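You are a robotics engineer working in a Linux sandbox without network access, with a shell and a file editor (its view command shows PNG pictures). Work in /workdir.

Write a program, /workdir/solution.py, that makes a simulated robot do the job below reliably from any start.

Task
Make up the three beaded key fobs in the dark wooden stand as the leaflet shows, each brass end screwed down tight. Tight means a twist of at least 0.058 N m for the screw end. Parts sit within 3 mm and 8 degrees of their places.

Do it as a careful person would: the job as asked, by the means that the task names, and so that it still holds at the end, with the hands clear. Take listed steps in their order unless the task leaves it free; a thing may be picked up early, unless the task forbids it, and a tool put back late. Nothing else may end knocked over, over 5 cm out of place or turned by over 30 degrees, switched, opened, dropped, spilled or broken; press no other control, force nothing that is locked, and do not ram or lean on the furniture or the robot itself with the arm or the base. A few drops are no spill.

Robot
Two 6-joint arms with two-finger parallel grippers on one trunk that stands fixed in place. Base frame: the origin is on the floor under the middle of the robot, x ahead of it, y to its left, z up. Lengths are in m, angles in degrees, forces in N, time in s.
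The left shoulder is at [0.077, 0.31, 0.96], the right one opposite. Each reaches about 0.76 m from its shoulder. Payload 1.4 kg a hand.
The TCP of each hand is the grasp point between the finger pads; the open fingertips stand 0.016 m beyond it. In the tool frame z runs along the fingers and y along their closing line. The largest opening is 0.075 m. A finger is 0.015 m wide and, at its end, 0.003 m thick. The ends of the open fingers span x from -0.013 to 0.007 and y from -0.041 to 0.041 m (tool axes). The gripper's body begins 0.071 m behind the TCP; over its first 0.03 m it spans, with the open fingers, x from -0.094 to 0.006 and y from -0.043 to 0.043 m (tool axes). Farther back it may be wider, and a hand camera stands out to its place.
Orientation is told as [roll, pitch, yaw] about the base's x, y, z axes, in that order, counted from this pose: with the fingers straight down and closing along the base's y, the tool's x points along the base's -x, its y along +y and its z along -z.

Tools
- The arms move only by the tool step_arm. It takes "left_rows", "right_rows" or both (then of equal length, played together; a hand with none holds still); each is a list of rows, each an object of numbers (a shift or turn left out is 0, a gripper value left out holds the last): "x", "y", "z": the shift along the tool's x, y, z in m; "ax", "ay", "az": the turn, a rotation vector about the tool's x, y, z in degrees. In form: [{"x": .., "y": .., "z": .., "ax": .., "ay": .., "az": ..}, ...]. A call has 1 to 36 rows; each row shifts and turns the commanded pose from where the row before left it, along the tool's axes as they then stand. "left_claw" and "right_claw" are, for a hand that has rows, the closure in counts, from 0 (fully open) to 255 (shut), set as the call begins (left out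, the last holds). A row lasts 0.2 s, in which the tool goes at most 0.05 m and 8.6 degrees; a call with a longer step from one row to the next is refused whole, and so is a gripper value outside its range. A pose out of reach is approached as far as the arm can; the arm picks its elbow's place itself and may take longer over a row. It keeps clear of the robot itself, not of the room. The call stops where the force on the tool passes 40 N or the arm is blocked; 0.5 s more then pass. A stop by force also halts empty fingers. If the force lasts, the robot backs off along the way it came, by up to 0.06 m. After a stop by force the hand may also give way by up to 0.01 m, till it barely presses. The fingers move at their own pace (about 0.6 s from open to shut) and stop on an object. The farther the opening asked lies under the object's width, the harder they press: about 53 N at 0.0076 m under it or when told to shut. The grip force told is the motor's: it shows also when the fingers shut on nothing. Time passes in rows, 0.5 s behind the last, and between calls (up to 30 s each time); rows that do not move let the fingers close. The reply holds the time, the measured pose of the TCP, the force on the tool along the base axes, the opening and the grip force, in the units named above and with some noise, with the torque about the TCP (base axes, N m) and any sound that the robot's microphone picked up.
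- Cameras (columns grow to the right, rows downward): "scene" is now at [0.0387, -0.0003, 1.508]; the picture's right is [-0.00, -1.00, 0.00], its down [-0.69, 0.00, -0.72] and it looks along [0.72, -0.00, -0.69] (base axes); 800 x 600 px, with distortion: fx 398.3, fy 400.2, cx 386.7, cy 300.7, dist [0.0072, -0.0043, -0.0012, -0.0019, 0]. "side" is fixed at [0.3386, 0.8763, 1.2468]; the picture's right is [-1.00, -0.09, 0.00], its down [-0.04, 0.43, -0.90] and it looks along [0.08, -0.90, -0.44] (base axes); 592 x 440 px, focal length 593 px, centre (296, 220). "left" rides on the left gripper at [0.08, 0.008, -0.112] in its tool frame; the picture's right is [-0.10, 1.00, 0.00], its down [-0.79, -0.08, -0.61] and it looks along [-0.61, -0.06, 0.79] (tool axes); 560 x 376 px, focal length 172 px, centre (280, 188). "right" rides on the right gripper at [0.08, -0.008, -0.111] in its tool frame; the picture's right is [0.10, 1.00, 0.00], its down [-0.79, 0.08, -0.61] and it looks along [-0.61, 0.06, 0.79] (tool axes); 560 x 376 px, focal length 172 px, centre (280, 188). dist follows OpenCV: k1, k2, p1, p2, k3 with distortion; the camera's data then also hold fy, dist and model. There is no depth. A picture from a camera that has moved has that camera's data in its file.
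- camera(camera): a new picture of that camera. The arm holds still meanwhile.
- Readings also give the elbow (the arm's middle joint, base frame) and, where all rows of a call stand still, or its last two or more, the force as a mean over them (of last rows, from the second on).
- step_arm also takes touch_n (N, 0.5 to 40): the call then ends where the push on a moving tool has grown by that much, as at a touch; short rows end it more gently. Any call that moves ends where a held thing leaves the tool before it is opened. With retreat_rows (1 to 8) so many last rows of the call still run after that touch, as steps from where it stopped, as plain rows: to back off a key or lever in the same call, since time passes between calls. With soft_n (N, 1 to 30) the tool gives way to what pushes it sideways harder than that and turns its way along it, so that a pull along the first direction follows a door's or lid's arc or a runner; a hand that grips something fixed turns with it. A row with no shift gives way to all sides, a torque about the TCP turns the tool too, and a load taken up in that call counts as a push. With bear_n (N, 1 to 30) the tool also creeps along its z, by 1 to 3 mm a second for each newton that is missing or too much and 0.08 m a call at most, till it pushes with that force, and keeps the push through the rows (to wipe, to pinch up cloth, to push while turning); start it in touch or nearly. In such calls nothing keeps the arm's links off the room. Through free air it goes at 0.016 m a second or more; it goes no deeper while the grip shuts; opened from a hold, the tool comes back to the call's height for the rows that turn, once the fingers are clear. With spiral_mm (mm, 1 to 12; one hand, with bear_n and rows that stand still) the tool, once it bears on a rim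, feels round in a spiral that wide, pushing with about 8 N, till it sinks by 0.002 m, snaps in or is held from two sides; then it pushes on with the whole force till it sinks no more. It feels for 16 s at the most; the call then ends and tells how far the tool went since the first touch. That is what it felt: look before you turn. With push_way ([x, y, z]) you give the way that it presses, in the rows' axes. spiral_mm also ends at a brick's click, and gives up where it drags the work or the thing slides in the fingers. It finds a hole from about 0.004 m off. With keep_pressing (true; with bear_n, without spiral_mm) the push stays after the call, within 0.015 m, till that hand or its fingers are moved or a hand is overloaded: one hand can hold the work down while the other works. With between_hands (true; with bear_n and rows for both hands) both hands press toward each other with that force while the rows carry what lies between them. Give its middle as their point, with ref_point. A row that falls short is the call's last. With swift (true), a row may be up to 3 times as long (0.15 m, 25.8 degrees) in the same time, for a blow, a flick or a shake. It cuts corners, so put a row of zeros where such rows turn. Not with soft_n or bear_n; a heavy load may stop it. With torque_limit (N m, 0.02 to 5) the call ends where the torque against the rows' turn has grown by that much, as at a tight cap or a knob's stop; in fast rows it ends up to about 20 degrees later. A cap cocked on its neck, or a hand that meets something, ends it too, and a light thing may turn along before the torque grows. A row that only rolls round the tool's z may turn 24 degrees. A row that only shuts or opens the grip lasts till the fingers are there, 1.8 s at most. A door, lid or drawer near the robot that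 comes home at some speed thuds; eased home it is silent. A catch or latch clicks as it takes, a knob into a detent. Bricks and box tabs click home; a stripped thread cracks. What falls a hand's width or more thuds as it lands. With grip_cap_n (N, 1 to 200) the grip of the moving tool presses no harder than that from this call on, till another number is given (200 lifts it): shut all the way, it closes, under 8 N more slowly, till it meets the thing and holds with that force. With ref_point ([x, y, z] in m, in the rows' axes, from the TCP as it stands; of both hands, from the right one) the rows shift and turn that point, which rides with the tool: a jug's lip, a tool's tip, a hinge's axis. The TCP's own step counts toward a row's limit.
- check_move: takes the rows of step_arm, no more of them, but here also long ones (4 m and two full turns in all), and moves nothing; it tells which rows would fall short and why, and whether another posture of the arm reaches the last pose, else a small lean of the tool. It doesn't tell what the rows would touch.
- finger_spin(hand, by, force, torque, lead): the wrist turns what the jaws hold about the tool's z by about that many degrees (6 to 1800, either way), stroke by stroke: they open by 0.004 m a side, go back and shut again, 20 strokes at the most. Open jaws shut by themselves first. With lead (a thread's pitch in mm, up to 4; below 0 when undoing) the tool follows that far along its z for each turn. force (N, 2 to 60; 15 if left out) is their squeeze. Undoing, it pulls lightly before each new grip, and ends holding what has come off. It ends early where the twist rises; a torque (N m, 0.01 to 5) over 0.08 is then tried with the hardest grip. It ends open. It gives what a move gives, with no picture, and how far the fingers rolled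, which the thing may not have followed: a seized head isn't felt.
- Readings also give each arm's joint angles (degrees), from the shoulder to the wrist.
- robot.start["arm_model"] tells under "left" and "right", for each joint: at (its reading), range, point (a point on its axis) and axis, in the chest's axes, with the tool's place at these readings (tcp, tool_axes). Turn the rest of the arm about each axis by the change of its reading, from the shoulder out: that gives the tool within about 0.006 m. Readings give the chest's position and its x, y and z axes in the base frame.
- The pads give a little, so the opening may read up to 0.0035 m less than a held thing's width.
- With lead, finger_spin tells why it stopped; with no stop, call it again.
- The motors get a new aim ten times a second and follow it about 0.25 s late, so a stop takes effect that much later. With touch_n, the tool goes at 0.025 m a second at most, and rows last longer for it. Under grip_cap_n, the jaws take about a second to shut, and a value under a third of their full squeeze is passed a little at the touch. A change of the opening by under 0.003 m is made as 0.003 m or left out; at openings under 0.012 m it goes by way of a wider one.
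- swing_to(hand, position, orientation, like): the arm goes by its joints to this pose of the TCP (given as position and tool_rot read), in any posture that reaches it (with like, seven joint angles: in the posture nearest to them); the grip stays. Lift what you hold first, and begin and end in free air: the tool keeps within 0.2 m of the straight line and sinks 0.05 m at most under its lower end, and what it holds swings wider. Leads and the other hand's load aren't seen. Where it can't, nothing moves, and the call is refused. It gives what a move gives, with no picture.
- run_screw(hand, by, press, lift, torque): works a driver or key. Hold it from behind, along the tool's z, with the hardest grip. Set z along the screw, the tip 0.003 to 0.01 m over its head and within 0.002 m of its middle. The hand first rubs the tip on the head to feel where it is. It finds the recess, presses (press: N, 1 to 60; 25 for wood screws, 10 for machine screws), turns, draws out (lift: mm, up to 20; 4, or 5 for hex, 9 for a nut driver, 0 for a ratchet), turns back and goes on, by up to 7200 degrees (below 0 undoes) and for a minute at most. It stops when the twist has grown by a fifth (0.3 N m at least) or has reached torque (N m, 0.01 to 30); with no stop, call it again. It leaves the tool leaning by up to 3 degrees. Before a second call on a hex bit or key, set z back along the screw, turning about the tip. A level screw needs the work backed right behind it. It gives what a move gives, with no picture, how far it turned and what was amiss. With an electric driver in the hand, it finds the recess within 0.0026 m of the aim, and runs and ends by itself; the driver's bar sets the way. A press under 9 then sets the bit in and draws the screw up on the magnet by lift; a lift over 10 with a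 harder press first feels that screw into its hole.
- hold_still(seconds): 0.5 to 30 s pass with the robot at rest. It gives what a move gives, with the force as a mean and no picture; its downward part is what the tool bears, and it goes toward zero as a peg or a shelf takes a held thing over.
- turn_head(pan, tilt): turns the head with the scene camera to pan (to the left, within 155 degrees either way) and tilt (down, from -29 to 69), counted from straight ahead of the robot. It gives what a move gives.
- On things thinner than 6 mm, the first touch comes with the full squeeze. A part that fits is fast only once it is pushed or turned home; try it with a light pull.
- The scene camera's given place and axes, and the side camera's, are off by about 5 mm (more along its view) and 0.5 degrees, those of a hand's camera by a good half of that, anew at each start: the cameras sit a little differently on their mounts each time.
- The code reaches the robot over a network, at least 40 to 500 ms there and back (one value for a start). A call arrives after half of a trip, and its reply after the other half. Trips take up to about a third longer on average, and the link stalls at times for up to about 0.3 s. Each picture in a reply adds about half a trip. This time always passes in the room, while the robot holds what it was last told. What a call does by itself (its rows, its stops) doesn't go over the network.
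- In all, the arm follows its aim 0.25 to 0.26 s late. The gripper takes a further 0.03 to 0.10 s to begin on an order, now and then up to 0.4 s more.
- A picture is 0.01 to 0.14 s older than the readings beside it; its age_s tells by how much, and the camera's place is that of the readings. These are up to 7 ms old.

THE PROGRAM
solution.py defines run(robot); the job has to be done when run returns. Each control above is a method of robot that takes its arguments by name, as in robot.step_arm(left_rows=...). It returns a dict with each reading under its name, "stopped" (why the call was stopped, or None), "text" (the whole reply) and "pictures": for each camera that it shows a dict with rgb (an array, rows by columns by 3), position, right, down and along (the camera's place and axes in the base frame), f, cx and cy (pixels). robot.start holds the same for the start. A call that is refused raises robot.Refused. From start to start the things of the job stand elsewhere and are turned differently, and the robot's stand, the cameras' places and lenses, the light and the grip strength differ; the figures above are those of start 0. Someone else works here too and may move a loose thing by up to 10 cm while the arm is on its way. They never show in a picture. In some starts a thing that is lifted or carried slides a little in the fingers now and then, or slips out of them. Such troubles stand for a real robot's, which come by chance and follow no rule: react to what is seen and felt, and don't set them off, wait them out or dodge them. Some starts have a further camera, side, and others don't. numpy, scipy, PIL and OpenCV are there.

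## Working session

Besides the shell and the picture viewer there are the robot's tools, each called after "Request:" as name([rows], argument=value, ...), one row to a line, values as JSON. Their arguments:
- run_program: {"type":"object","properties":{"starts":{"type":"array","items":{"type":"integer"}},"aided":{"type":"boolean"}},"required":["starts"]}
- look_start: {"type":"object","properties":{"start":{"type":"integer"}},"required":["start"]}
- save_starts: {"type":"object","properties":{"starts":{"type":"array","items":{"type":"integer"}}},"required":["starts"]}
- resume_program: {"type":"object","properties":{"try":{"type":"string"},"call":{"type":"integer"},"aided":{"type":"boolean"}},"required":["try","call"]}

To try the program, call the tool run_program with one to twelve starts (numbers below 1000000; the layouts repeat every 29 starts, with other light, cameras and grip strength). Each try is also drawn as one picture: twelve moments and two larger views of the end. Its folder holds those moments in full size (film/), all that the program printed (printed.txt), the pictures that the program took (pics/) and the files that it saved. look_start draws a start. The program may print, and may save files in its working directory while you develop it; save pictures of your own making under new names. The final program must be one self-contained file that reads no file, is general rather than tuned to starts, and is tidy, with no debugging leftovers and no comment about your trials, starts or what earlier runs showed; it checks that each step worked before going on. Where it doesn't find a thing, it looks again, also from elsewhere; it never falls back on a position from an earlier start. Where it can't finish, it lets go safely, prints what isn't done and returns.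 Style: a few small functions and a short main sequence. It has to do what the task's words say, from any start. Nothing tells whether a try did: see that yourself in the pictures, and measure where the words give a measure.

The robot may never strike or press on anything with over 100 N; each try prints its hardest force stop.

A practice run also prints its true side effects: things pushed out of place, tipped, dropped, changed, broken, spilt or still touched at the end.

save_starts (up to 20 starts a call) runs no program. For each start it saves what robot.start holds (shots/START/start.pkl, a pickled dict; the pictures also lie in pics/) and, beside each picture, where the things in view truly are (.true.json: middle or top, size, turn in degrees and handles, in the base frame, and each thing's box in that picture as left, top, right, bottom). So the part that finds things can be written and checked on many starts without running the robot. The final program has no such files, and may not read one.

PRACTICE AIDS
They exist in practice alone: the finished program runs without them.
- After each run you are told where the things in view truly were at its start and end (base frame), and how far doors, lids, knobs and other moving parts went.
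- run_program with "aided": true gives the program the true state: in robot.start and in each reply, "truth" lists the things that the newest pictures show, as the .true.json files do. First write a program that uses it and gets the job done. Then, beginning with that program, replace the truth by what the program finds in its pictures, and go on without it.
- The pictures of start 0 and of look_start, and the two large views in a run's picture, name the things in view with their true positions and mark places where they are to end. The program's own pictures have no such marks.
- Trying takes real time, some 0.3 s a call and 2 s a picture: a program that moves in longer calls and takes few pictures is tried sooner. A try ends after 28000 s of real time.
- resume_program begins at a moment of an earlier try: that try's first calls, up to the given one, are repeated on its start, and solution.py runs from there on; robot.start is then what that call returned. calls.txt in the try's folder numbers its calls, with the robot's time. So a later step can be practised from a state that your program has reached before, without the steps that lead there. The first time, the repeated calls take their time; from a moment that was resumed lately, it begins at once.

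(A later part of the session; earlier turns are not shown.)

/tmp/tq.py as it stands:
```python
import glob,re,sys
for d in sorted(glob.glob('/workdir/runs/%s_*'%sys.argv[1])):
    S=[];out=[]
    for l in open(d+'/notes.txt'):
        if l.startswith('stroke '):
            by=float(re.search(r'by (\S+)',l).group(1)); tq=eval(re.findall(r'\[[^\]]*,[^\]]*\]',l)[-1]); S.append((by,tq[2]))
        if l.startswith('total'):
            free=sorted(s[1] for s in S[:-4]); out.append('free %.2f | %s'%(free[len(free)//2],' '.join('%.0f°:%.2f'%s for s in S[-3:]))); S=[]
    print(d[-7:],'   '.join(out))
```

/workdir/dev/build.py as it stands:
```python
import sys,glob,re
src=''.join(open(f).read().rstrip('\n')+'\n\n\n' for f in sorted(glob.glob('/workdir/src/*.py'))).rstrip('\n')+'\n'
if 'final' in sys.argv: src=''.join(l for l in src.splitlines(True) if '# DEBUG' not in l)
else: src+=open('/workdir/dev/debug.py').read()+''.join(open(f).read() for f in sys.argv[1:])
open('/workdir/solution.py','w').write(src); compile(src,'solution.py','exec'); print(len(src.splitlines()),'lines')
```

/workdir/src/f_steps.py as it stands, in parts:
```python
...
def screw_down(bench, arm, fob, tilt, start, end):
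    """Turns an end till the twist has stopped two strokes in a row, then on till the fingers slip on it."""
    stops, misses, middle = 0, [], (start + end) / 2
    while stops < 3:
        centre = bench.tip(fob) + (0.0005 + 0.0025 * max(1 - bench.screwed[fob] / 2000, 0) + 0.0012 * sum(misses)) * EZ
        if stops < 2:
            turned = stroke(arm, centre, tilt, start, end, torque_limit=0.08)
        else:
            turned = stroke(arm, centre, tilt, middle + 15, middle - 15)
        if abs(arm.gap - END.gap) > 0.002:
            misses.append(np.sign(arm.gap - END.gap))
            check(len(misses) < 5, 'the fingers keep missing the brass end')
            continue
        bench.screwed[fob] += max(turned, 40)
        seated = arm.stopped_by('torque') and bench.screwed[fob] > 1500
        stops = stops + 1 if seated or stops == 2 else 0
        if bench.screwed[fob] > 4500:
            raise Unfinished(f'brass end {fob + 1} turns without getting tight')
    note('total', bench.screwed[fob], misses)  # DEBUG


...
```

```bash
cd /workdir; for d in runs/034_*; do echo "${d: -7} blocked $(grep -c 'blocked at' $d/notes.txt) seton $(grep -c '^set on' $d/notes.txt) sounds $(grep -c SOUND $d/notes.txt) nofit $(grep -c NOFIT $d/notes.txt) $(grep -E "^total" $d/notes.txt | cut -c7- | tr '\n' ' ')"; done; python3 /tmp/tq.py 034; grep -h "^stroke " runs/034_*/notes.txt | grep -o "gap [0-9.]*" | sort | uniq -c | tr '\n' ' '; echo; for s in 63 65 72 75 89; do grep -B6 -A1 TROUBLE runs/034_start$s/notes.txt | grep -E "sight|TROUBLE|trace|colour" | cut -c1-150; done; grep -h STOPPED runs/034_*/notes.txt | sed 's/.*hand): //' | sort | uniq -c
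```

```text
start63 blocked 1 seton 3 sounds 0 nofit 0 2203.6198 [] 2220.1594 [] 2202.0731 [] 
start65 blocked 0 seton 3 sounds 0 nofit 0 2228.4875 [] 2182.0449 [] 2169.579 [] 
start67 blocked 1 seton 3 sounds 0 nofit 0 2211.368 [np.float64(-1.0), np.float64(-1.0)] 2184.7991 [] 2186.5769 [] 
start69 blocked 3 seton 3 sounds 0 nofit 2 2203.1968 [] 2224.0311 [] 2211.6458 [] 
start70 blocked 0 seton 3 sounds 0 nofit 0 2219.2143 [] 2199.9767 [] 2168.938 [] 
start72 blocked 0 seton 3 sounds 0 nofit 0 2190.8589 [] 2210.0636 [] 2194.7497 [] 
start74 blocked 0 seton 3 sounds 0 nofit 0 2218.3787 [] 2182.4216 [] 2169.669 [] 
start75 blocked 1 seton 3 sounds 0 nofit 0 2201.8483 [] 2217.6868 [] 2198.8613 [] 
start76 blocked 0 seton 3 sounds 0 nofit 0 2212.8881 [] 2196.5278 [] 2190.8039 [] 
start77 blocked 0 seton 3 sounds 0 nofit 0 2212.2403 [] 2214.9408 [] 2190.1877 [] 
start88 blocked 1 seton 3 sounds 0 nofit 0 2200.8478 [] 2193.5406 [] 2190.5455 [] 
start89 blocked 1 seton 5 sounds 0 nofit 0 2214.6963 [] 2198.578 [] 2174.9328 [] 
start63 free 0.07 | 18°:-0.01 4°:0.00 29°:0.22   free 0.08 | 6°:-0.03 8°:-0.05 29°:0.27   free 0.07 | 25°:0.02 6°:0.01 29°:0.19
start65 free 0.05 | 68°:-0.03 6°:-0.02 29°:0.18   free 0.06 | 64°:0.00 20°:-0.01 29°:0.16   free 0.07 | 46°:-0.02 5°:-0.04 29°:0.14
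start67 free 0.05 | 7°:-0.03 30°:0.03 29°:0.20   free 0.05 | 36°:-0.01 4°:-0.04 29°:0.17   free 0.05 | 65°:-0.03 7°:0.00 29°:0.09
start69 free 0.05 | 61°:-0.02 4°:0.00 29°:0.17   free 0.08 | 45°:-0.09 4°:-0.04 29°:0.13   free 0.07 | 69°:-0.01 2°:0.01 29°:0.22
start70 free 0.06 | 28°:0.00 13°:-0.03 29°:0.17   free 0.05 | 15°:0.01 10°:-0.02 29°:0.16   free 0.04 | 49°:-0.04 6°:-0.01 29°:0.20
start72 free 0.07 | 47°:-0.03 5°:0.01 29°:0.18   free 0.07 | 30°:0.02 2°:0.03 29°:0.17   free 0.06 | 51°:0.00 7°:-0.02 29°:0.18
start74 free 0.06 | 32°:-0.02 5°:0.09 29°:0.20   free 0.06 | 37°:0.00 6°:-0.03 29°:0.23   free 0.06 | 50°:-0.06 5°:-0.04 29°:0.15
start75 free 0.08 | 20°:-0.05 26°:0.02 29°:0.18   free 0.04 | 17°:-0.03 4°:0.03 29°:0.18   free 0.06 | 30°:0.03 5°:-0.01 29°:0.21
start76 free 0.05 | 30°:0.01 4°:0.00 30°:0.20   free 0.06 | 54°:-0.03 4°:-0.02 29°:0.21   free 0.06 | 71°:0.02 5°:0.03 29°:0.13
start77 free 0.04 | 21°:-0.01 5°:0.03 29°:0.18   free 0.07 | 16°:0.01 6°:0.00 29°:0.22   free 0.05 | 69°:0.01 5°:-0.05 29°:0.15
start88 free 0.05 | 43°:0.03 3°:-0.06 29°:0.16   free 0.06 | 75°:-0.03 4°:-0.02 29°:0.25   free 0.06 | 69°:0.02 2°:-0.02 29°:0.21
start89 free 0.05 | 46°:-0.07 10°:-0.09 29°:0.15   free 0.07 | 55°:-0.01 9°:-0.02 29°:0.10   free 0.06 | 55°:-0.03 11°:-0.08 30°:0.16
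      2 gap 0.0       2 gap 0.0145       1 gap 0.0146       2 gap 0.0147     171 gap 0.0148     361 gap 0.0149     242 gap 0.015     102 gap 0.0151      85 gap 0.0152       1 gap 0.0155 
  sight #218 disc score 0.89 [-0.1  4.5  0. ] truth black [-0.   0.5  0.1] tilt 0
  sight #221 disc score 0.13 [-0.1  4.5  0. ] truth black [15.  26.5  0.1] tilt 0
TROUBLE bead 1 of fob 1 no disc is where it was seen
  sight #376 barrel score 0.59 [1.  4.6 0. ] truth white [0.1 0.3 0.1] tilt 0
  sight #378 barrel score 0.14 [1.1 4.6 0. ] truth red [47.1  5.3  0.1] tilt 0
TROUBLE bead 2 of fob 2 no barrel is where it was seen
  sight #277 barrel score 0.72 [-1.2  2.1  0. ] truth blue [0.1 0.2 0.1] tilt 0
  sight #280 barrel score 0.19 [3.4 3.3 0. ] truth yellow [27.9 48.5  0.1] tilt 0
TROUBLE bead 1 of fob 2 no barrel is where it was seen
  sight #609 barrel score 0.87 [-4.3 -0.8  0. ] truth brown [-0.5 -0.5  0.1] tilt 0
  sight #612 barrel score 0.11 [-3.7 -0.8  0. ] truth brown [61.1 28.5  0.1] tilt 0
TROUBLE bead 3 of fob 3 no barrel is where it was seen
  sight #703 barrel score 0.89 [-0.6  1.   0. ] truth green [0.5 0.3 0.1] tilt 0
  sight #705 barrel score 0.88 [-0.9  0.9  0. ] truth green [0.2 0.2 0.1] tilt 0
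colour green barrel [-0.2  -0.54  0.19] green 0.7247319
   trace (-0.3 -1.2 7.5|0 1 1) (0.8 -0.9 5.4|-1 1 0) (-0.9 -0.1 3.1|0 1 0) (0.4 -0.8 -0.2|-0 2 1)
TROUBLE bead 4 of fob 3 the fingers did not close on the barrel
      1 the held thing left the tool; the commanded pose is now the measured one
     72 the torque grew by the amount asked; the commanded pose is now the measured one
```

```bash
cd /workdir && awk '/===== brass end 1/,/^total/' runs/034_start67/notes.txt | grep -v trace | cut -c1-140 | head -60; echo; grep -A14 TROUBLE runs/034_start89/notes.txt | cut -c1-170 | head -8; awk '/===== brass end/,/===== tight/' runs/034_start89/notes.txt | grep -E "=====|set on|turned|pull|back down|first stroke" | cut -c1-130
```

```text
===== brass end 1 t 733.0 768.5
call 699 offset [  2.95 -11.9    0.  ] 40
survey #703 holder (array([ 386.74, -176.99]), 2.9) yellow purple
plan right cost 1.3 [ 373.  -150.   761.5] headings 24 30 tilt 34 hold 0.005 
  sight #706 end score 0.82 [-3.1 -1.2  0. ] 
  sight #708 end score 0.81 [-2.8 -1.   0. ] 
held [ 6.28  0.   17.42] aside 0.6043 gap 0.0151
first stroke 64.0 -16.0 34.0
  in hand #722 end score 0.82 [ 0.   0.9 -0. ] 
  in hand #724 end score 0.74 [ 0.   0.7 -0.2] 
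  in hand #728 end score 0.78 [ 0.  -0.   0.2] 
  in hand #731 end score 0.78 [0.  0.1 0.2] 
set on [ 2.2   0.88 -3.87] [-3.6  -6.32 -9.9 ]
turned [ 1.02 -1.13 -4.58]
  pull #750 bar score 0.00 [7.4 0.  5. ] truth bead [ 1.2  0.5 -6. ] tilt 3
back down [-1.81 -3.07 -2.69]
===== tightening brass end 1 t 825.1 773.7
call 753 offset [  2.95 -11.9    0.  ] 40
strokes right 42 66 -18
  confirm #760 end score 0.76 [0.  0.2 1.9] 
  confirm #762 end score 0.73 [ 0.  -0.8  1.3] 
stroke [-0.81 -0.54 -0.89] [-1.02  0.52 -1.84] gap 0.0151 by 83.4366 [0.04, 0.01, -0.01] 
stroke [ 0.31 -0.03  0.68] [ 0.28 -2.22 -0.45] gap 0.0148 by 83.4018 [0.01, -0.04, 0.04] 
stroke [ 1.01 -0.5   0.17] [-3.07 -0.33  1.64] gap 0.0148 by 83.604 [0.05, -0.01, 0.03] 
stroke [ 0.27 -0.64 -0.24] [ 0.73 -0.84 -0.25] gap 0.0148 by 83.6359 [0.07, -0.03, 0.03] 
stroke [1.17 0.04 0.41] [-0.52 -1.04 -0.48] gap 0.0148 by 83.6025 [0.04, -0.03, 0.13] 
stroke [ 0.32 -0.13 -0.26] [-0.92 -0.44 -3.66] gap 0.0148 by 83.2691 [0.06, -0.04, 0.06] 
stroke [ 0.2  -0.11  0.62] [ 0.28 -0.32  0.61] gap 0.0148 by 83.4689 [-0.01, 0.04, 0.08] 
stroke [-0.97  0.02 -0.67] [ 0.41 -0.55 -0.38] gap 0.0148 by 83.5387 [-0.05, 0.11, 0.01] 
stroke [-0.38  1.05  0.3 ] [ 0.83 -1.15  0.1 ] gap 0.0148 by 83.8354 [0.03, -0.03, 0.05] 
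stroke [ 0.24  0.01 -0.39] [ 0.81 -1.25 -1.25] gap 0.0148 by 83.9702 [0.06, -0.01, 0.11] 
stroke [ 0.3   0.2  -0.53] [-0.03 -1.95 -2.93] gap 0.0148 by 83.9702 [0.02, -0.07, 0.04] 
stroke [-0.03  0.08 -0.47] [-0.16 -0.16 -2.11] gap 0.0148 by 83.6025 [0.06, 0.0, 0.05] 
stroke [-0.02  0.13 -0.7 ] [ 1.06 -0.91 -1.88] gap 0.0151 by 83.7692 [0.04, -0.02, 0.02] 
stroke [-1.26  0.6   0.92] [ 0.68 -0.48 -0.34] gap 0.0148 by 83.5024 [0.06, -0.04, 0.08] 
stroke [-0.61  0.81  1.26] [ 0.1  -2.22  0.92] gap 0.0145 by 83.8024 [0.01, -0.07, 0.03] 
stroke [ 0.53 -0.31  0.7 ] [-0.17 -0.71 -1.9 ] gap 0.0151 by 83.8689 [0.09, 0.05, 0.07] 
stroke [-0.73 -0.05 -0.74] [-0.37 -0.86 -3.66] gap 0.0148 by 83.7025 [0.09, -0.02, 0.05] 
stroke [ 0.93 -0.93 -0.58] [-0.45 -1.68 -0.75] gap 0.0148 by 83.7381 [0.02, -0.05, 0.08] 
stroke [0.79 0.85 0.81] [ 0.06 -1.24  0.18] gap 0.0148 by 83.502 [0.03, -0.05, 0.06] 
stroke [ 0.08 -0.65 -0.13] [ 0.74 -1.85 -0.93] gap 0.0148 by 83.8686 [0.04, -0.06, 0.04] 
stroke [-0.34 -0.64  0.57] [ 0.91 -1.37 -0.57] gap 0.0148 by 83.7692 [-0.08, 0.04, 0.02] 
stroke [-1.03  1.12  0.33] [ 0.56 -0.32  0.44] gap 0.0148 by 84.0669 [0.08, 0.01, 0.07] 
stroke [ 0.16 -0.47 -0.15] [-1.04  0.63 -2.57] gap 0.0151 by 83.4707 [0.08, 0.0, 0.07] 
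stroke [0.77 0.07 1.26] [ 1.07 -3.68  0.97] gap 0.0 by 83.7014 [0.06, -0.03, 0.03] 
stroke [0.44 1.28 4.09] [-0.57 -0.47  1.24] gap 0.0148 by 83.5362 [0.03, 0.1, 0.07] 
stroke [ 0.07 -0.39 -0.97] [ 0.48 -0.57 -0.8 ] gap 0.0148 by 83.4349 [-0.1, 0.04, 0.09] 
STOPPED stopped in row 10 (right hand): the torque grew by the amount asked; the commanded pose is now the measured one
stroke [-1.03  0.74 -0.19] [ 1.11  1.7  -0.34] gap 0.0148 by 26.5507 [-0.04, -0.04, 0.02] 
STOPPED stopped in row 8 (right hand): the torque grew by the amount asked; the commanded pose is now the measured one
stroke [-0.86 -0.18 -0.45] [ 0.74  0.69 -2.63] gap 0.0151 by 6.6283 [-0.04, -0.07, -0.03] 
STOPPED stopped in row 10 (right hand): the held thing left the tool; the commanded pose is now the measured one
stroke [-0.21  0.84  1.  ] [2.84 0.86 9.7 ] gap 0.0 by 29.618 [0.01, 0.0, 0.03] 
stroke [ 0.08  0.75 -0.14] [-0.98 -1.35  1.17] gap 0.0148 by 29.1112 [0.05, 0.0, 0.2] 
total 2211.368 [np.float64(-1.0), np.float64(-1.0)]

TROUBLE bead 4 of fob 3 the fingers did not close on the barrel
===== bead 4 of fob 3 t 808.5 809.6
call 715 offset [ 4.4 11.2  0. ] 40
survey #717 holder (array([450.26,  -7.76]), 1.3) yellow black green purple
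plan left cost 1.3 [533.  204.5 744.5] headings -30 -24 tilt 25 hold 0.0035 ('via', array([405. , 141. , 741.5]))
  sight #721 barrel score 0.88 [-1.2 -0.3  0. ] truth green [0.4 0.  0.1] tilt 0
  sight #723 barrel score 0.88 [-1.  -0.4  0. ] truth green [ 0.6 -0.1  0.1] tilt 0
colour green barrel [-0.23 -0.58  0.11] green 0.7462
===== brass end 1 t 891.3 938.5
first stroke 60.0 -3.0 40.0
set on [ 0.55 -0.58  7.25] [-2.08 -0.11 -9.04]
turned [ 1.24 -1.92  7.47]
  pull #888 bar score 0.00 [6.7 0.  0. ] truth bead [0.5 0.  0. ] tilt 0
  pull #890 bar score 0.00 [9.3 0.  0. ] truth bead [0.5 0.  0. ] tilt 0
set on [1.92 0.26 0.63] [-4.79 -2.18 -9.85]
turned [-1.02 -2.61 -0.46]
  pull #907 bar score 0.00 [5.5 0.  0.5] truth bead [0.5 0.  0. ] tilt 0
  pull #909 bar score 0.00 [9.7 0.  0.5] truth bead [0.5 0.  0. ] tilt 0
set on [ 3.48  1.87 -3.62] [ -4.83   0.18 -10.09]
turned [ 0.31 -0.54 -4.52]
  pull #933 bar score 0.00 [5.9 0.  3. ] truth bead [ 1.5  1.  -4. ] tilt 2
back down [-1.19 -1.77 -2.45]
===== tightening brass end 1 t 1025.8 944.1
===== brass end 2 t 1357.9 944.1
first stroke 57.0 -18.0 34.0
set on [ 3.43 -0.01 -0.6 ] [ -5.89  -0.27 -10.36]
turned [-1.33 -0.79 -4.59]
  pull #1074 bar score 0.00 [7.  0.  4.5] truth bead [ 1.5  0.8 -6. ] tilt 1
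back down [-0.73  0.06 -3.46]
===== tightening brass end 2 t 1409.9 944.1
===== brass end 3 t 1724.3 944.1
first stroke 55.0 -25.0 31.0
set on [ 1.31 -0.02 -3.02] [ -4.03  -0.33 -12.51]
turned [ 1.99 -1.65 -3.43]
  pull #1229 bar score 0.00 [7. 0. 6.] truth bead [ 0.9  1.1 -6. ] tilt 1
back down [-0.32 -0.44 -2.44]
===== tightening brass end 3 t 1779.5 944.1
```

```bash
cd /workdir && sed -i 's/(0.0005 + 0.0025 \* max(1 - bench.screwed/(0.0025 * max(1 - bench.screwed/' src/f_steps.py && python3 dev/build.py final && python3 /tmp/unused.py && grep -n "centre = bench.tip" solution.py && cp solution.py /workdir/dev/final_v1.py && md5sum solution.py
```

```text
1254 lines
undefined []
long lines []
1162:        centre = bench.tip(fob) + (0.0025 * max(1 - bench.screwed[fob] / 2000, 0) + 0.0012 * sum(misses)) * EZ
ceb693fc016aed9f98220ad2b1f3a600  solution.py
```

Request:
run_program(starts=[20,21,22,23,24,25,26,27,28,90,93,100])

```text
start 20: the program ran to its end; ended at 1879 s after 1220 calls; force stops 0; side effects: none; picture: runs/035_start20/film.png
truly, at the start (base frame, m): bead bar middle [0.388, -0.003, 0.789], turned -104.0 degrees; bead bar middle [0.376, -0.051, 0.789], turned -104.0 degrees; bead bar middle [0.364, -0.1, 0.789], turned -104.0 degrees; black disc bead middle [0.504, 0.296, 0.749], turned 95.0 degrees; orange barrel bead middle [0.339, -0.208, 0.751], turned 75.0 degrees; white disc bead middle [0.378, -0.266, 0.749], turned 75.0 degrees; orange barrel bead middle [0.328, -0.257, 0.751], turned 75.0 degrees; black disc bead middle [0.457, 0.289, 0.749], turned 95.0 degrees; blue barrel bead middle [0.384, -0.223, 0.751], turned 75.0 degrees; white barrel bead middle [0.508, 0.245, 0.751], turned 95.0 degrees; red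 barrel bead middle [0.461, 0.243, 0.751], turned 95.0 degrees; blue barrel bead middle [0.483, -0.243, 0.751], turned 75.0 degrees; green barrel bead middle [0.41, 0.235, 0.751], turned 95.0 degrees; yellow barrel bead middle [0.466, -0.292, 0.751], turned 75.0 degrees; brown barrel bead middle [0.555, 0.303, 0.751], turned 95.0 degrees; green barrel bead middle [0.431, -0.231, 0.751], turned 75.0 degrees
truly, at the end (base frame, m): bead bar middle [0.5, 0.085, 0.793], turned -94.0 degrees; bead bar middle [0.5, 0.01, 0.793], turned -94.0 degrees; bead bar middle [0.5, -0.065, 0.793], turned -94.0 degrees; black disc bead middle [0.501, 0.085, 0.776], turned 66.0 degrees; orange barrel bead middle [0.5, 0.085, 0.788], turned 106.0 degrees; white disc bead middle [0.5, 0.086, 0.801], turned 100.0 degrees; orange barrel bead middle [0.5, 0.086, 0.813], turned 100.0 degrees; black disc bead middle [0.5, 0.086, 0.826], turned 67.0 degrees; blue barrel bead middle [0.5, 0.01, 0.823], turned 90.0 degrees; white barrel bead middle [0.5, 0.01, 0.793], turned 65.0 degrees; red barrel bead middle [0.5, 0.01, 0.808], turned 64.0 degrees; blue barrel bead middle [0.5, 0.01, 0.778], turned 98.0 degrees; green barrel bead middle [0.5, -0.064, 0.823], turned 56.0 degrees; yellow barrel bead middle [0.5, -0.064, 0.793], turned 100.0 degrees; brown barrel bead middle [0.5, -0.064, 0.808], turned 56.0 degrees; green barrel bead middle [0.5, -0.065, 0.778], turned 96.0 degrees
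bead 1 of fob 3: no barrel is where it was seen

start 21: the program ran to its end; ended at 2256 s after 1278 calls; force stops 0; side effects: none; picture: runs/035_start21/film.png
truly, at the start (base frame, m): bead bar middle [0.404, 0.041, 0.789], turned -113.0 degrees; bead bar middle [0.384, -0.005, 0.789], turned -113.0 degrees; bead bar middle [0.364, -0.051, 0.789], turned -113.0 degrees; black disc bead middle [0.453, 0.254, 0.749], turned 94.0 degrees; orange barrel bead middle [0.358, -0.268, 0.751], turned 76.0 degrees; white disc bead middle [0.398, -0.325, 0.749], turned 76.0 degrees; orange barrel bead middle [0.348, -0.317, 0.751], turned 76.0 degrees; black disc bead middle [0.405, 0.248, 0.749], turned 94.0 degrees; blue barrel bead middle [0.404, -0.282, 0.751], turned 76.0 degrees; white barrel bead middle [0.456, 0.203, 0.751], turned 94.0 degrees; red barrel bead middle [0.409, 0.201, 0.751], turned 94.0 degrees; blue barrel bead middle [0.503, -0.3, 0.751], turned 76.0 degrees; green barrel bead middle [0.357, 0.194, 0.751], turned 94.0 degrees; yellow barrel bead middle [0.487, -0.349, 0.751], turned 76.0 degrees; brown barrel bead middle [0.504, 0.26, 0.751], turned 94.0 degrees; green barrel bead middle [0.451, -0.289, 0.751], turned 76.0 degrees
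truly, at the end (base frame, m): bead bar middle [0.5, -0.115, 0.793], turned -94.0 degrees; bead bar middle [0.5, -0.04, 0.793], turned -93.0 degrees; bead bar middle [0.5, 0.035, 0.793], turned -94.0 degrees; black disc bead middle [0.501, 0.035, 0.776], turned 64.0 degrees; orange barrel bead middle [0.5, 0.035, 0.788], turned 101.0 degrees; white disc bead middle [0.5, 0.035, 0.801], turned 95.0 degrees; orange barrel bead middle [0.5, 0.035, 0.813], turned 113.0 degrees; black disc bead middle [0.501, 0.035, 0.826], turned 73.0 degrees; blue barrel bead middle [0.499, -0.04, 0.823], turned 97.0 degrees; white barrel bead middle [0.499, -0.04, 0.793], turned 69.0 degrees; red barrel bead middle [0.499, -0.041, 0.808], turned 62.0 degrees; blue barrel bead middle [0.5, -0.04, 0.778], turned 102.0 degrees; green barrel bead middle [0.501, -0.115, 0.823], turned 53.0 degrees; yellow barrel bead middle [0.5, -0.115, 0.793], turned 106.0 degrees; brown barrel bead middle [0.501, -0.115, 0.808], turned 54.0 degrees; green barrel bead middle [0.501, -0.115, 0.778], turned 96.0 degrees

start 22: the program ran to its end; ended at 2026 s after 1200 calls; force stops 0; side effects: none; picture: runs/035_start22/film.png
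truly, at the start (base frame, m): bead bar middle [0.391, -0.017, 0.789], turned -81.0 degrees; bead bar middle [0.399, -0.066, 0.789], turned -81.0 degrees; bead bar middle [0.406, -0.116, 0.789], turned -81.0 degrees; black disc bead middle [0.504, 0.31, 0.749], turned 108.0 degrees; orange barrel bead middle [0.451, -0.226, 0.751], turned 84.0 degrees; white disc bead middle [0.498, -0.277, 0.749], turned 84.0 degrees; orange barrel bead middle [0.448, -0.276, 0.751], turned 84.0 degrees; black disc bead middle [0.459, 0.292, 0.749], turned 108.0 degrees; blue barrel bead middle [0.498, -0.233, 0.751], turned 84.0 degrees; white barrel bead middle [0.519, 0.261, 0.751], turned 108.0 degrees; red barrel bead middle [0.474, 0.248, 0.751], turned 108.0 degrees; blue barrel bead middle [0.599, -0.238, 0.751], turned 84.0 degrees; green barrel bead middle [0.426, 0.228, 0.751], turned 108.0 degrees; yellow barrel bead middle [0.589, -0.289, 0.751], turned 84.0 degrees; brown barrel bead middle [0.551, 0.328, 0.751], turned 108.0 degrees; green barrel bead middle [0.546, -0.234, 0.751], turned 84.0 degrees
truly, at the end (base frame, m): bead bar middle [0.55, 0.085, 0.793], turned -94.0 degrees; bead bar middle [0.55, 0.01, 0.793], turned -94.0 degrees; bead bar middle [0.55, -0.065, 0.793], turned -94.0 degrees; black disc bead middle [0.551, 0.086, 0.826], turned 63.0 degrees; orange barrel bead middle [0.55, 0.085, 0.813], turned 96.0 degrees; white disc bead middle [0.55, 0.085, 0.801], turned 96.0 degrees; orange barrel bead middle [0.55, 0.086, 0.788], turned 109.0 degrees; black disc bead middle [0.55, 0.085, 0.776], turned 74.0 degrees; blue barrel bead middle [0.55, 0.01, 0.823], turned 86.0 degrees; white barrel bead middle [0.551, 0.01, 0.793], turned 77.0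 degrees; red barrel bead middle [0.55, 0.01, 0.808], turned 47.0 degrees; blue barrel bead middle [0.55, 0.01, 0.778], turned 99.0 degrees; green barrel bead middle [0.549, -0.065, 0.823], turned 96.0 degrees; yellow barrel bead middle [0.55, -0.065, 0.793], turned 114.0 degrees; brown barrel bead middle [0.55, -0.065, 0.808], turned 70.0 degrees; green barrel bead middle [0.55, -0.065, 0.778], turned 99.0 degrees
bead 1 of fob 1: no disc is where it was seen

start 23: the program ran to its end; ended at 2280 s after 1341 calls; force stops 0; side effects: none; picture: runs/035_start23/film.png
truly, at the start (base frame, m): bead bar middle [0.535, -0.062, 0.789], turned -95.0 degrees; bead bar middle [0.53, -0.112, 0.789], turned -95.0 degrees; bead bar middle [0.525, -0.161, 0.789], turned -95.0 degrees; black disc bead middle [0.566, 0.244, 0.749], turned 88.0 degrees; orange barrel bead middle [0.451, -0.318, 0.751], turned 106.0 degrees; white disc bead middle [0.514, -0.348, 0.749], turned 106.0 degrees; orange barrel bead middle [0.467, -0.366, 0.751], turned 106.0 degrees; black disc bead middle [0.518, 0.242, 0.749], turned 88.0 degrees; blue barrel bead middle [0.497, -0.308, 0.751], turned 106.0 degrees; white barrel bead middle [0.564, 0.193, 0.751], turned 88.0 degrees; red barrel bead middle [0.517, 0.196, 0.751], turned 88.0 degrees; blue barrel bead middle [0.592, -0.274, 0.751], turned 106.0 degrees; green barrel bead middle [0.465, 0.193, 0.751], turned 88.0 degrees; yellow barrel bead middle [0.603, -0.325, 0.751], turned 106.0 degrees; brown barrel bead middle [0.617, 0.245, 0.751], turned 88.0 degrees; green barrel bead middle [0.542, -0.29, 0.751], turned 106.0 degrees
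truly, at the end (base frame, m): bead bar middle [0.6, 0.035, 0.793], turned -94.0 degrees; bead bar middle [0.6, -0.115, 0.793], turned -94.0 degrees; bead bar middle [0.6, -0.04, 0.793], turned -93.0 degrees; black disc bead middle [0.6, 0.035, 0.776], turned 56.0 degrees; orange barrel bead middle [0.601, 0.035, 0.788], turned 120.0 degrees; white disc bead middle [0.601, 0.035, 0.801], turned 86.0 degrees; orange barrel bead middle [0.6, 0.035, 0.813], turned 48.0 degrees; black disc bead middle [0.601, 0.035, 0.826], turned -5.0 degrees; blue barrel bead middle [0.6, -0.04, 0.823], turned 127.0 degrees; white barrel bead middle [0.6, -0.041, 0.793], turned 67.0 degrees; red barrel bead middle [0.6, -0.04, 0.808], turned 52.0 degrees; blue barrel bead middle [0.6, -0.041, 0.778], turned 123.0 degrees; green barrel bead middle [0.601, -0.115, 0.823], turned 47.0 degrees; yellow barrel bead middle [0.6, -0.115, 0.793], turned 120.0 degrees; brown barrel bead middle [0.6, -0.115, 0.808], turned 29.0 degrees; green barrel bead middle [0.601, -0.115, 0.778], turned 120.0 degrees

start 24: the program ran to its end; ended at 1929 s after 1209 calls; force stops 0; side effects: none; picture: runs/035_start24/film.png
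truly, at the start (base frame, m): bead bar middle [0.435, -0.013, 0.789], turned -69.0 degrees; bead bar middle [0.453, -0.06, 0.789], turned -69.0 degrees; bead bar middle [0.47, -0.107, 0.789], turned -69.0 degrees; black disc bead middle [0.479, 0.237, 0.749], turned 80.0 degrees; orange barrel bead middle [0.388, -0.29, 0.751], turned 90.0 degrees; white disc bead middle [0.44, -0.336, 0.749], turned 90.0 degrees; orange barrel bead middle [0.389, -0.34, 0.751], turned 90.0 degrees; black disc bead middle [0.432, 0.242, 0.749], turned 80.0 degrees; blue barrel bead middle [0.435, -0.292, 0.751], turned 90.0 degrees; white barrel bead middle [0.47, 0.186, 0.751], turned 80.0 degrees; red barrel bead middle [0.424, 0.196, 0.751], turned 80.0 degrees; blue barrel bead middle [0.536, -0.287, 0.751], turned 90.0 degrees; green barrel bead middle [0.372, 0.202, 0.751], turned 80.0 degrees; yellow barrel bead middle [0.531, -0.339, 0.751], turned 90.0 degrees; brown barrel bead middle [0.53, 0.23, 0.751], turned 80.0 degrees; green barrel bead middle [0.483, -0.288, 0.751], turned 90.0 degrees
truly, at the end (base frame, m): bead bar middle [0.55, 0.035, 0.793], turned -94.0 degrees; bead bar middle [0.55, -0.04, 0.793], turned -94.0 degrees; bead bar middle [0.55, -0.115, 0.793], turned -94.0 degrees; black disc bead middle [0.551, 0.035, 0.776], turned 48.0 degrees; orange barrel bead middle [0.55, 0.035, 0.788], turned 119.0 degrees; white disc bead middle [0.55, 0.035, 0.801], turned 107.0 degrees; orange barrel bead middle [0.55, 0.035, 0.813], turned 125.0 degrees; black disc bead middle [0.551, 0.036, 0.826], turned 48.0 degrees; blue barrel bead middle [0.55, -0.04, 0.823], turned 120.0 degrees; white barrel bead middle [0.55, -0.04, 0.793], turned 62.0 degrees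; red barrel bead middle [0.55, -0.039, 0.808], turned 48.0 degrees; blue barrel bead middle [0.551, -0.04, 0.778], turned 118.0 degrees; green barrel bead middle [0.55, -0.115, 0.823], turned 34.0 degrees; yellow barrel bead middle [0.55, -0.115, 0.793], turned 110.0 degrees; brown barrel bead middle [0.551, -0.115, 0.808], turned 58.0 degrees; green barrel bead middle [0.551, -0.115, 0.778], turned 104.0 degrees

start 25: the program ran to its end; ended at 2417 s after 1270 calls; force stops 0; side effects: none; picture: runs/035_start25/film.png
truly, at the start (base frame, m): bead bar middle [0.494, -0.003, 0.789], turned -71.0 degrees; bead bar middle [0.51, -0.051, 0.789], turned -71.0 degrees; bead bar middle [0.526, -0.098, 0.789], turned -71.0 degrees; black disc bead middle [0.546, 0.257, 0.749], turned 71.0 degrees; orange barrel bead middle [0.457, -0.271, 0.751], turned 62.0 degrees; white disc bead middle [0.482, -0.335, 0.749], turned 62.0 degrees; orange barrel bead middle [0.435, -0.316, 0.751], turned 62.0 degrees; black disc bead middle [0.5, 0.269, 0.749], turned 71.0 degrees; blue barrel bead middle [0.497, -0.295, 0.751], turned 62.0 degrees; white barrel bead middle [0.529, 0.208, 0.751], turned 71.0 degrees; red barrel bead middle [0.485, 0.225, 0.751], turned 71.0 degrees; blue barrel bead middle [0.59, -0.336, 0.751], turned 62.0 degrees; green barrel bead middle [0.435, 0.238, 0.751], turned 71.0 degrees; yellow barrel bead middle [0.562, -0.38, 0.751], turned 62.0 degrees; brown barrel bead middle [0.595, 0.242, 0.751], turned 71.0 degrees; green barrel bead middle [0.542, -0.313, 0.751], turned 62.0 degrees
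truly, at the end (base frame, m): bead bar middle [0.6, 0.035, 0.793], turned -93.0 degrees; bead bar middle [0.6, -0.04, 0.793], turned -93.0 degrees; bead bar middle [0.6, -0.115, 0.793], turned -94.0 degrees; black disc bead middle [0.6, 0.035, 0.776], turned 39.0 degrees; orange barrel bead middle [0.6, 0.035, 0.813], turned 60.0 degrees; white disc bead middle [0.6, 0.035, 0.801], turned 72.0 degrees; orange barrel bead middle [0.6, 0.035, 0.788], turned 74.0 degrees; black disc bead middle [0.6, 0.035, 0.826], turned -82.0 degrees; blue barrel bead middle [0.6, -0.04, 0.823], turned 4.0 degrees; white barrel bead middle [0.6, -0.04, 0.793], turned 45.0 degrees; red barrel bead middle [0.6, -0.04, 0.808], turned 40.0 degrees; blue barrel bead middle [0.601, -0.04, 0.778], turned 88.0 degrees; green barrel bead middle [0.6, -0.115, 0.823], turned 22.0 degrees; yellow barrel bead middle [0.6, -0.115, 0.793], turned 75.0 degrees; brown barrel bead middle [0.6, -0.115, 0.808], turned 8.0 degrees; green barrel bead middle [0.601, -0.115, 0.778], turned 72.0 degrees

start 26: the program ran to its end; ended at 2176 s after 1281 calls; force stops 0; side effects: none; picture: runs/035_start26/film.png
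truly, at the start (base frame, m): bead bar middle [0.48, -0.04, 0.789], turned -77.0 degrees; bead bar middle [0.491, -0.088, 0.789], turned -77.0 degrees; bead bar middle [0.503, -0.137, 0.789], turned -77.0 degrees; black disc bead middle [0.527, 0.231, 0.749], turned 110.0 degrees; orange barrel bead middle [0.465, -0.274, 0.751], turned 61.0 degrees; white disc bead middle [0.488, -0.339, 0.749], turned 61.0 degrees; orange barrel bead middle [0.442, -0.318, 0.751], turned 61.0 degrees; black disc bead middle [0.483, 0.211, 0.749], turned 110.0 degrees; blue barrel bead middle [0.505, -0.299, 0.751], turned 61.0 degrees; white barrel bead middle [0.545, 0.183, 0.751], turned 110.0 degrees; red barrel bead middle [0.5, 0.168, 0.751], turned 110.0 degrees; blue barrel bead middle [0.596, -0.342, 0.751], turned 61.0 degrees; green barrel bead middle [0.453, 0.146, 0.751], turned 110.0 degrees; yellow barrel bead middle [0.567, -0.386, 0.751], turned 61.0 degrees; brown barrel bead middle [0.574, 0.251, 0.751], turned 110.0 degrees; green barrel bead middle [0.549, -0.318, 0.751], turned 61.0 degrees
truly, at the end (base frame, m): bead bar middle [0.6, -0.015, 0.793], turned -93.0 degrees; bead bar middle [0.6, -0.09, 0.793], turned -93.0 degrees; bead bar middle [0.6, -0.164, 0.793], turned -93.0 degrees; black disc bead middle [0.6, -0.014, 0.826], turned 108.0 degrees; orange barrel bead middle [0.6, -0.014, 0.813], turned 83.0 degrees; white disc bead middle [0.6, -0.014, 0.801], turned 88.0 degrees; orange barrel bead middle [0.6, -0.015, 0.788], turned 87.0 degrees; black disc bead middle [0.6, -0.015, 0.776], turned 90.0 degrees; blue barrel bead middle [0.6, -0.091, 0.823], turned 78.0 degrees; white barrel bead middle [0.6, -0.09, 0.793], turned 60.0 degrees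; red barrel bead middle [0.6, -0.091, 0.808], turned 79.0 degrees; blue barrel bead middle [0.6, -0.091, 0.778], turned 84.0 degrees; green barrel bead middle [0.6, -0.164, 0.823], turned -110.0 degrees; yellow barrel bead middle [0.6, -0.165, 0.793], turned 57.0 degrees; brown barrel bead middle [0.6, -0.165, 0.808], turned 13.0 degrees; green barrel bead middle [0.6, -0.164, 0.778], turned 51.0 degrees

start 27: the program ran to its end; ended at 1878 s after 1227 calls; force stops 0; side effects: none; picture: runs/035_start27/film.png
truly, at the start (base frame, m): bead bar middle [0.373, 0.039, 0.789], turned -73.0 degrees; bead bar middle [0.388, -0.008, 0.789], turned -73.0 degrees; bead bar middle [0.403, -0.056, 0.789], turned -73.0 degrees; black disc bead middle [0.52, 0.219, 0.749], turned 91.0 degrees; orange barrel bead middle [0.466, -0.296, 0.751], turned 102.0 degrees; white disc bead middle [0.527, -0.33, 0.749], turned 102.0 degrees; orange barrel bead middle [0.479, -0.344, 0.751], turned 102.0 degrees; black disc bead middle [0.472, 0.214, 0.749], turned 91.0 degrees; blue barrel bead middle [0.513, -0.289, 0.751], turned 102.0 degrees; white barrel bead middle [0.521, 0.167, 0.751], turned 91.0 degrees; red barrel bead middle [0.474, 0.168, 0.751], turned 91.0 degrees; blue barrel bead middle [0.611, -0.262, 0.751], turned 102.0 degrees; green barrel bead middle [0.422, 0.163, 0.751], turned 91.0 degrees; yellow barrel bead middle [0.617, -0.314, 0.751], turned 102.0 degrees; brown barrel bead middle [0.571, 0.222, 0.751], turned 91.0 degrees; green barrel bead middle [0.559, -0.274, 0.751], turned 102.0 degrees
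truly, at the end (base frame, m): bead bar middle [0.55, 0.035, 0.793], turned -94.0 degrees; bead bar middle [0.55, -0.04, 0.793], turned -94.0 degrees; bead bar middle [0.55, -0.115, 0.793], turned -93.0 degrees; black disc bead middle [0.551, 0.035, 0.776], turned 64.0 degrees; orange barrel bead middle [0.55, 0.035, 0.788], turned 128.0 degrees; white disc bead middle [0.55, 0.035, 0.801], turned 132.0 degrees; orange barrel bead middle [0.55, 0.035, 0.813], turned 132.0 degrees; black disc bead middle [0.55, 0.035, 0.826], turned 62.0 degrees; blue barrel bead middle [0.55, -0.039, 0.778], turned 133.0 degrees; white barrel bead middle [0.55, -0.04, 0.793], turned 68.0 degrees; red barrel bead middle [0.55, -0.04, 0.808], turned 50.0 degrees; blue barrel bead middle [0.55, -0.04, 0.823], turned 118.0 degrees; green barrel bead middle [0.549, -0.116, 0.778], turned 51.0 degrees; yellow barrel bead middle [0.549, -0.115, 0.793], turned 110.0 degrees; brown barrel bead middle [0.549, -0.115, 0.808], turned 57.0 degrees; green barrel bead middle [0.549, -0.115, 0.823], turned 115.0 degrees
bead 1 of fob 2: no barrel is where it was seen
bead 4 of fob 2: no blue barrel bead is to be seen
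bead 4 of fob 2: no blue barrel bead is to be seen

start 28: the program ran to its end; ended at 1887 s after 1189 calls; force stops 0; side effects: none; picture: runs/035_start28/film.png
truly, at the start (base frame, m): bead bar middle [0.493, -0.045, 0.789], turned -95.0 degrees; bead bar middle [0.489, -0.095, 0.789], turned -95.0 degrees; bead bar middle [0.484, -0.145, 0.789], turned -95.0 degrees; black disc bead middle [0.524, 0.243, 0.749], turned 95.0 degrees; orange barrel bead middle [0.405, -0.349, 0.751], turned 93.0 degrees; white disc bead middle [0.46, -0.392, 0.749], turned 93.0 degrees; orange barrel bead middle [0.41, -0.399, 0.751], turned 93.0 degrees; black disc bead middle [0.477, 0.235, 0.749], turned 95.0 degrees; blue barrel bead middle [0.452, -0.349, 0.751], turned 93.0 degrees; white barrel bead middle [0.529, 0.191, 0.751], turned 95.0 degrees; red barrel bead middle [0.482, 0.189, 0.751], turned 95.0 degrees; blue barrel bead middle [0.553, -0.337, 0.751], turned 93.0 degrees; green barrel bead middle [0.431, 0.18, 0.751], turned 95.0 degrees; yellow barrel bead middle [0.552, -0.389, 0.751], turned 93.0 degrees; brown barrel bead middle [0.575, 0.25, 0.751], turned 95.0 degrees; green barrel bead middle [0.5, -0.342, 0.751], turned 93.0 degrees
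truly, at the end (base frame, m): bead bar middle [0.55, -0.165, 0.793], turned -94.0 degrees; bead bar middle [0.55, -0.015, 0.793], turned -93.0 degrees; bead bar middle [0.55, -0.09, 0.793], turned -94.0 degrees; black disc bead middle [0.55, -0.016, 0.826], turned 62.0 degrees; orange barrel bead middle [0.55, -0.016, 0.788], turned 128.0 degrees; white disc bead middle [0.55, -0.015, 0.801], turned 150.0 degrees; orange barrel bead middle [0.55, -0.015, 0.813], turned 138.0 degrees; black disc bead middle [0.55, -0.015, 0.776], turned 67.0 degrees; blue barrel bead middle [0.549, -0.09, 0.823], turned 118.0 degrees; white barrel bead middle [0.549, -0.091, 0.793], turned 54.0 degrees; red barrel bead middle [0.549, -0.091, 0.808], turned 66.0 degrees; blue barrel bead middle [0.55, -0.09, 0.778], turned 119.0 degrees; green barrel bead middle [0.55, -0.166, 0.823], turned 54.0 degrees; yellow barrel bead middle [0.551, -0.166, 0.793], turned 118.0 degrees; brown barrel bead middle [0.55, -0.166, 0.808], turned 27.0 degrees; green barrel bead middle [0.551, -0.166, 0.778], turned 114.0 degrees
bead 3 of fob 3: no barrel is where it was seen

start 90: the program ran to its end; ended at 2013 s after 1239 calls; force stops 0; side effects: none; picture: runs/035_start90/film.png
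truly, at the start (base frame, m): bead bar middle [0.502, 0.095, 0.789], turned -93.0 degrees; bead bar middle [0.5, 0.045, 0.789], turned -93.0 degrees; bead bar middle [0.498, -0.005, 0.789], turned -93.0 degrees; black disc bead middle [0.552, 0.315, 0.749], turned 78.0 degrees; orange barrel bead middle [0.441, -0.23, 0.751], turned 73.0 degrees; white disc bead middle [0.478, -0.289, 0.749], turned 73.0 degrees; orange barrel bead middle [0.429, -0.278, 0.751], turned 73.0 degrees; black disc bead middle [0.505, 0.322, 0.749], turned 78.0 degrees; blue barrel bead middle [0.486, -0.246, 0.751], turned 73.0 degrees; white barrel bead middle [0.541, 0.265, 0.751], turned 78.0 degrees; red barrel bead middle [0.496, 0.276, 0.751], turned 78.0 degrees; blue barrel bead middle [0.584, -0.269, 0.751], turned 73.0 degrees; green barrel bead middle [0.444, 0.283, 0.751], turned 78.0 degrees; yellow barrel bead middle [0.565, -0.318, 0.751], turned 73.0 degrees; brown barrel bead middle [0.603, 0.307, 0.751], turned 78.0 degrees; green barrel bead middle [0.533, -0.255, 0.751], turned 73.0 degrees
truly, at the end (base frame, m): bead bar middle [0.6, 0.085, 0.793], turned -94.0 degrees; bead bar middle [0.6, 0.01, 0.793], turned -94.0 degrees; bead bar middle [0.6, -0.065, 0.793], turned -94.0 degrees; black disc bead middle [0.6, 0.086, 0.776], turned 48.0 degrees; orange barrel bead middle [0.6, 0.085, 0.788], turned 96.0 degrees; white disc bead middle [0.6, 0.086, 0.801], turned 114.0 degrees; orange barrel bead middle [0.6, 0.086, 0.813], turned 119.0 degrees; black disc bead middle [0.6, 0.086, 0.826], turned 46.0 degrees; blue barrel bead middle [0.6, 0.01, 0.823], turned -27.0 degrees; white barrel bead middle [0.6, 0.009, 0.793], turned 24.0 degrees; red barrel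 bead middle [0.6, 0.009, 0.808], turned 22.0 degrees; blue barrel bead middle [0.6, 0.01, 0.778], turned 86.0 degrees; green barrel bead middle [0.601, -0.065, 0.823], turned 38.0 degrees; yellow barrel bead middle [0.601, -0.065, 0.793], turned 95.0 degrees; brown barrel bead middle [0.601, -0.064, 0.808], turned 14.0 degrees; green barrel bead middle [0.601, -0.065, 0.778], turned 88.0 degrees

start 93: the program ran to its end; ended at 2119 s after 1229 calls; force stops 0; side effects: none; picture: runs/035_start93/film.png
truly, at the start (base frame, m): bead bar middle [0.536, -0.062, 0.789], turned -87.0 degrees; bead bar middle [0.538, -0.112, 0.789], turned -87.0 degrees; bead bar middle [0.541, -0.162, 0.789], turned -87.0 degrees; black disc bead middle [0.525, 0.275, 0.749], turned 102.0 degrees; orange barrel bead middle [0.476, -0.288, 0.751], turned 70.0 degrees; white disc bead middle [0.509, -0.349, 0.749], turned 70.0 degrees; orange barrel bead middle [0.461, -0.336, 0.751], turned 70.0 degrees; black disc bead middle [0.479, 0.262, 0.749], turned 102.0 degrees; blue barrel bead middle [0.52, -0.307, 0.751], turned 70.0 degrees; white barrel bead middle [0.536, 0.225, 0.751], turned 102.0 degrees; red barrel bead middle [0.49, 0.217, 0.751], turned 102.0 degrees; blue barrel bead middle [0.617, -0.335, 0.751], turned 70.0 degrees; green barrel bead middle [0.44, 0.202, 0.751], turned 102.0 degrees; yellow barrel bead middle [0.595, -0.382, 0.751], turned 70.0 degrees; brown barrel bead middle [0.575, 0.289, 0.751], turned 102.0 degrees; green barrel bead middle [0.566, -0.318, 0.751], turned 70.0 degrees
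truly, at the end (base frame, m): bead bar middle [0.6, 0.035, 0.793], turned -94.0 degrees; bead bar middle [0.6, -0.115, 0.793], turned -94.0 degrees; bead bar middle [0.6, -0.04, 0.793], turned -94.0 degrees; black disc bead middle [0.6, 0.035, 0.826], turned 53.0 degrees; orange barrel bead middle [0.6, 0.035, 0.813], turned 82.0 degrees; white disc bead middle [0.6, 0.035, 0.801], turned 77.0 degrees; orange barrel bead middle [0.6, 0.035, 0.788], turned 92.0 degrees; black disc bead middle [0.6, 0.035, 0.776], turned 70.0 degrees; blue barrel bead middle [0.6, -0.04, 0.823], turned 82.0 degrees; white barrel bead middle [0.6, -0.04, 0.793], turned 68.0 degrees; red barrel bead middle [0.6, -0.041, 0.808], turned 74.0 degrees; blue barrel bead middle [0.601, -0.041, 0.778], turned 92.0 degrees; green barrel bead middle [0.601, -0.115, 0.823], turned 46.0 degrees; yellow barrel bead middle [0.601, -0.115, 0.793], turned 84.0 degrees; brown barrel bead middle [0.601, -0.115, 0.808], turned 28.0 degrees; green barrel bead middle [0.599, -0.115, 0.778], turned 80.0 degrees

start 100: the program ran to its end; ended at 2529 s after 1264 calls; force stops 0; side effects: none; picture: runs/035_start100/film.png
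truly, at the start (base frame, m): bead bar middle [0.451, 0.128, 0.789], turned -61.0 degrees; bead bar middle [0.475, 0.085, 0.789], turned -61.0 degrees; bead bar middle [0.499, 0.041, 0.789], turned -61.0 degrees; black disc bead middle [0.535, 0.3, 0.749], turned 90.0 degrees; orange barrel bead middle [0.556, -0.249, 0.751], turned 82.0 degrees; white disc bead middle [0.601, -0.301, 0.749], turned 82.0 degrees; orange barrel bead middle [0.551, -0.299, 0.751], turned 82.0 degrees; black disc bead middle [0.488, 0.297, 0.749], turned 90.0 degrees; blue barrel bead middle [0.603, -0.258, 0.751], turned 82.0 degrees; white barrel bead middle [0.535, 0.249, 0.751], turned 90.0 degrees; red barrel bead middle [0.488, 0.25, 0.751], turned 90.0 degrees; blue barrel bead middle [0.703, -0.266, 0.751], turned 82.0 degrees; green barrel bead middle [0.436, 0.247, 0.751], turned 90.0 degrees; yellow barrel bead middle [0.692, -0.317, 0.751], turned 82.0 degrees; brown barrel bead middle [0.586, 0.302, 0.751], turned 90.0 degrees; green barrel bead middle [0.65, -0.26, 0.751], turned 82.0 degrees
truly, at the end (base frame, m): bead bar middle [0.6, 0.086, 0.793], turned -94.0 degrees; bead bar middle [0.6, 0.01, 0.793], turned -94.0 degrees; bead bar middle [0.6, -0.064, 0.793], turned -94.0 degrees; black disc bead middle [0.6, 0.085, 0.776], turned 56.0 degrees; orange barrel bead middle [0.6, 0.086, 0.813], turned 98.0 degrees; white disc bead middle [0.6, 0.086, 0.801], turned 99.0 degrees; orange barrel bead middle [0.599, 0.085, 0.788], turned 108.0 degrees; black disc bead middle [0.6, 0.086, 0.826], turned 51.0 degrees; blue barrel bead middle [0.6, 0.009, 0.823], turned 104.0 degrees; white barrel bead middle [0.601, 0.01, 0.793], turned 63.0 degrees; red barrel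 bead middle [0.6, 0.009, 0.808], turned 50.0 degrees; blue barrel bead middle [0.601, 0.01, 0.778], turned 113.0 degrees; green barrel bead middle [0.6, -0.064, 0.823], turned 168.0 degrees; yellow barrel bead middle [0.6, -0.065, 0.793], turned 30.0 degrees; brown barrel bead middle [0.6, -0.064, 0.808], turned -55.0 degrees; green barrel bead middle [0.601, -0.064, 0.778], turned 43.0 degrees
bead 3 of fob 2: no barrel is where it was seen
```

```bash
cd /workdir && export OMP_NUM_THREADS=1 && md5sum solution.py && sed -n 1,30p dev/show.py && cat > /tmp/ends.py <<'E'
import sys,glob,os,json,numpy as np,cv2
sys.path.insert(0,'dev')
rows=[]
for d in sorted(glob.glob('runs/%s_*'%sys.argv[1]),key=lambda d:int(d.split('start')[1])):
    C=[(int(l.split()[0]),float(l.split()[1]),l.split()[-1]) for l in open(d+'/calls.txt') if l.split()[0].isdigit()]
    cams=[c[0] for c in C if c[2]=='camera']
    fs=sorted((f for f in glob.glob(d+'/pics/*.png') if '/000_' not in f),key=lambda f:int(os.path.basename(f).split('_')[0]))
    fs=fs[-len(cams):] if len(fs)>=len(cams) else fs
    after=[b for a,b in zip(cams,cams[1:]) if b-a>55]   # first picture after each long run of strokes
    after=after[-3:]; ims=[]
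    for c in after:
        im=cv2.imread(fs[cams.index(c)-len(cams)])[::-1,::-1]
        im=cv2.resize(im[150:310,230:330],None,fx=1.6,fy=1.6,interpolation=cv2.INTER_CUBIC); ims.append(im)
    im=np.hstack(ims); cv2.putText(im,d.split('_')[1],(3,16),0,0.6,(0,0,255),2); rows.append(np.pad(im,((2,2),(3,3),(0,0))))
    print(d,after,len(C))
cv2.imwrite('v/a.png',np.vstack([np.hstack(rows[i:i+3]) for i in range(0,len(rows),3)]))
E
python3 /tmp/ends.py 035
```

```text
ceb693fc016aed9f98220ad2b1f3a600  solution.py
import sys,pickle,cv2,numpy as np
def load(path):
    out=[]
    with open(path,'rb') as f:
        while True:
            try: out.append(pickle.load(f))
            except EOFError: return out
def sheet(ims,cols,path='v/a.png'):
    ims=list(ims)
    while len(ims)%cols: ims.append(np.zeros_like(ims[0]))
    cv2.imwrite(path,np.vstack([np.hstack(ims[i:i+cols]) for i in range(0,len(ims),cols)])[...,::-1])
def crop(l,w=70,h=55,k=4,c=None,label=''):
    c=(280,165) if c is None else c
    im=cv2.getRectSubPix(l['view']['rgb'],(2*w,2*h),(float(round(c[0]))+.5,float(round(c[1]))+.5))[::-1,::-1]
    im=cv2.resize(im,None,fx=k,fy=k,interpolation=cv2.INTER_CUBIC)
    cv2.putText(im,label+' '+l['name'][0]+' '+l['tag'],(3,14),0,0.5,(255,255,0),1); return im
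if __name__=='__main__':
    L=load(sys.argv[1]+'/log.pkl'); idx=eval(sys.argv[2]); w,h,k,cols=eval(sys.argv[3]) if len(sys.argv)>3 else (70,55,3,4)
    sheet([crop(L[i],w,h,k,label=str(i%len(L))) for i in idx if i<len(L)],cols)
runs/035_start20 [907, 1068, 1216] 1220
runs/035_start21 [929, 1137, 1275] 1278
runs/035_start22 [889, 1049, 1195] 1200
runs/035_start23 [1065, 1206, 1338] 1341
runs/035_start24 [916, 1069, 1205] 1209
runs/035_start25 [969, 1121, 1266] 1270
runs/035_start26 [936, 1131, 1277] 1281
runs/035_start27 [922, 1069, 1224] 1227
runs/035_start28 [909, 1045, 1185] 1189
runs/035_start90 [925, 1083, 1236] 1239
runs/035_start93 [913, 1070, 1225] 1229
runs/035_start100 [937, 1102, 1261] 1264
```

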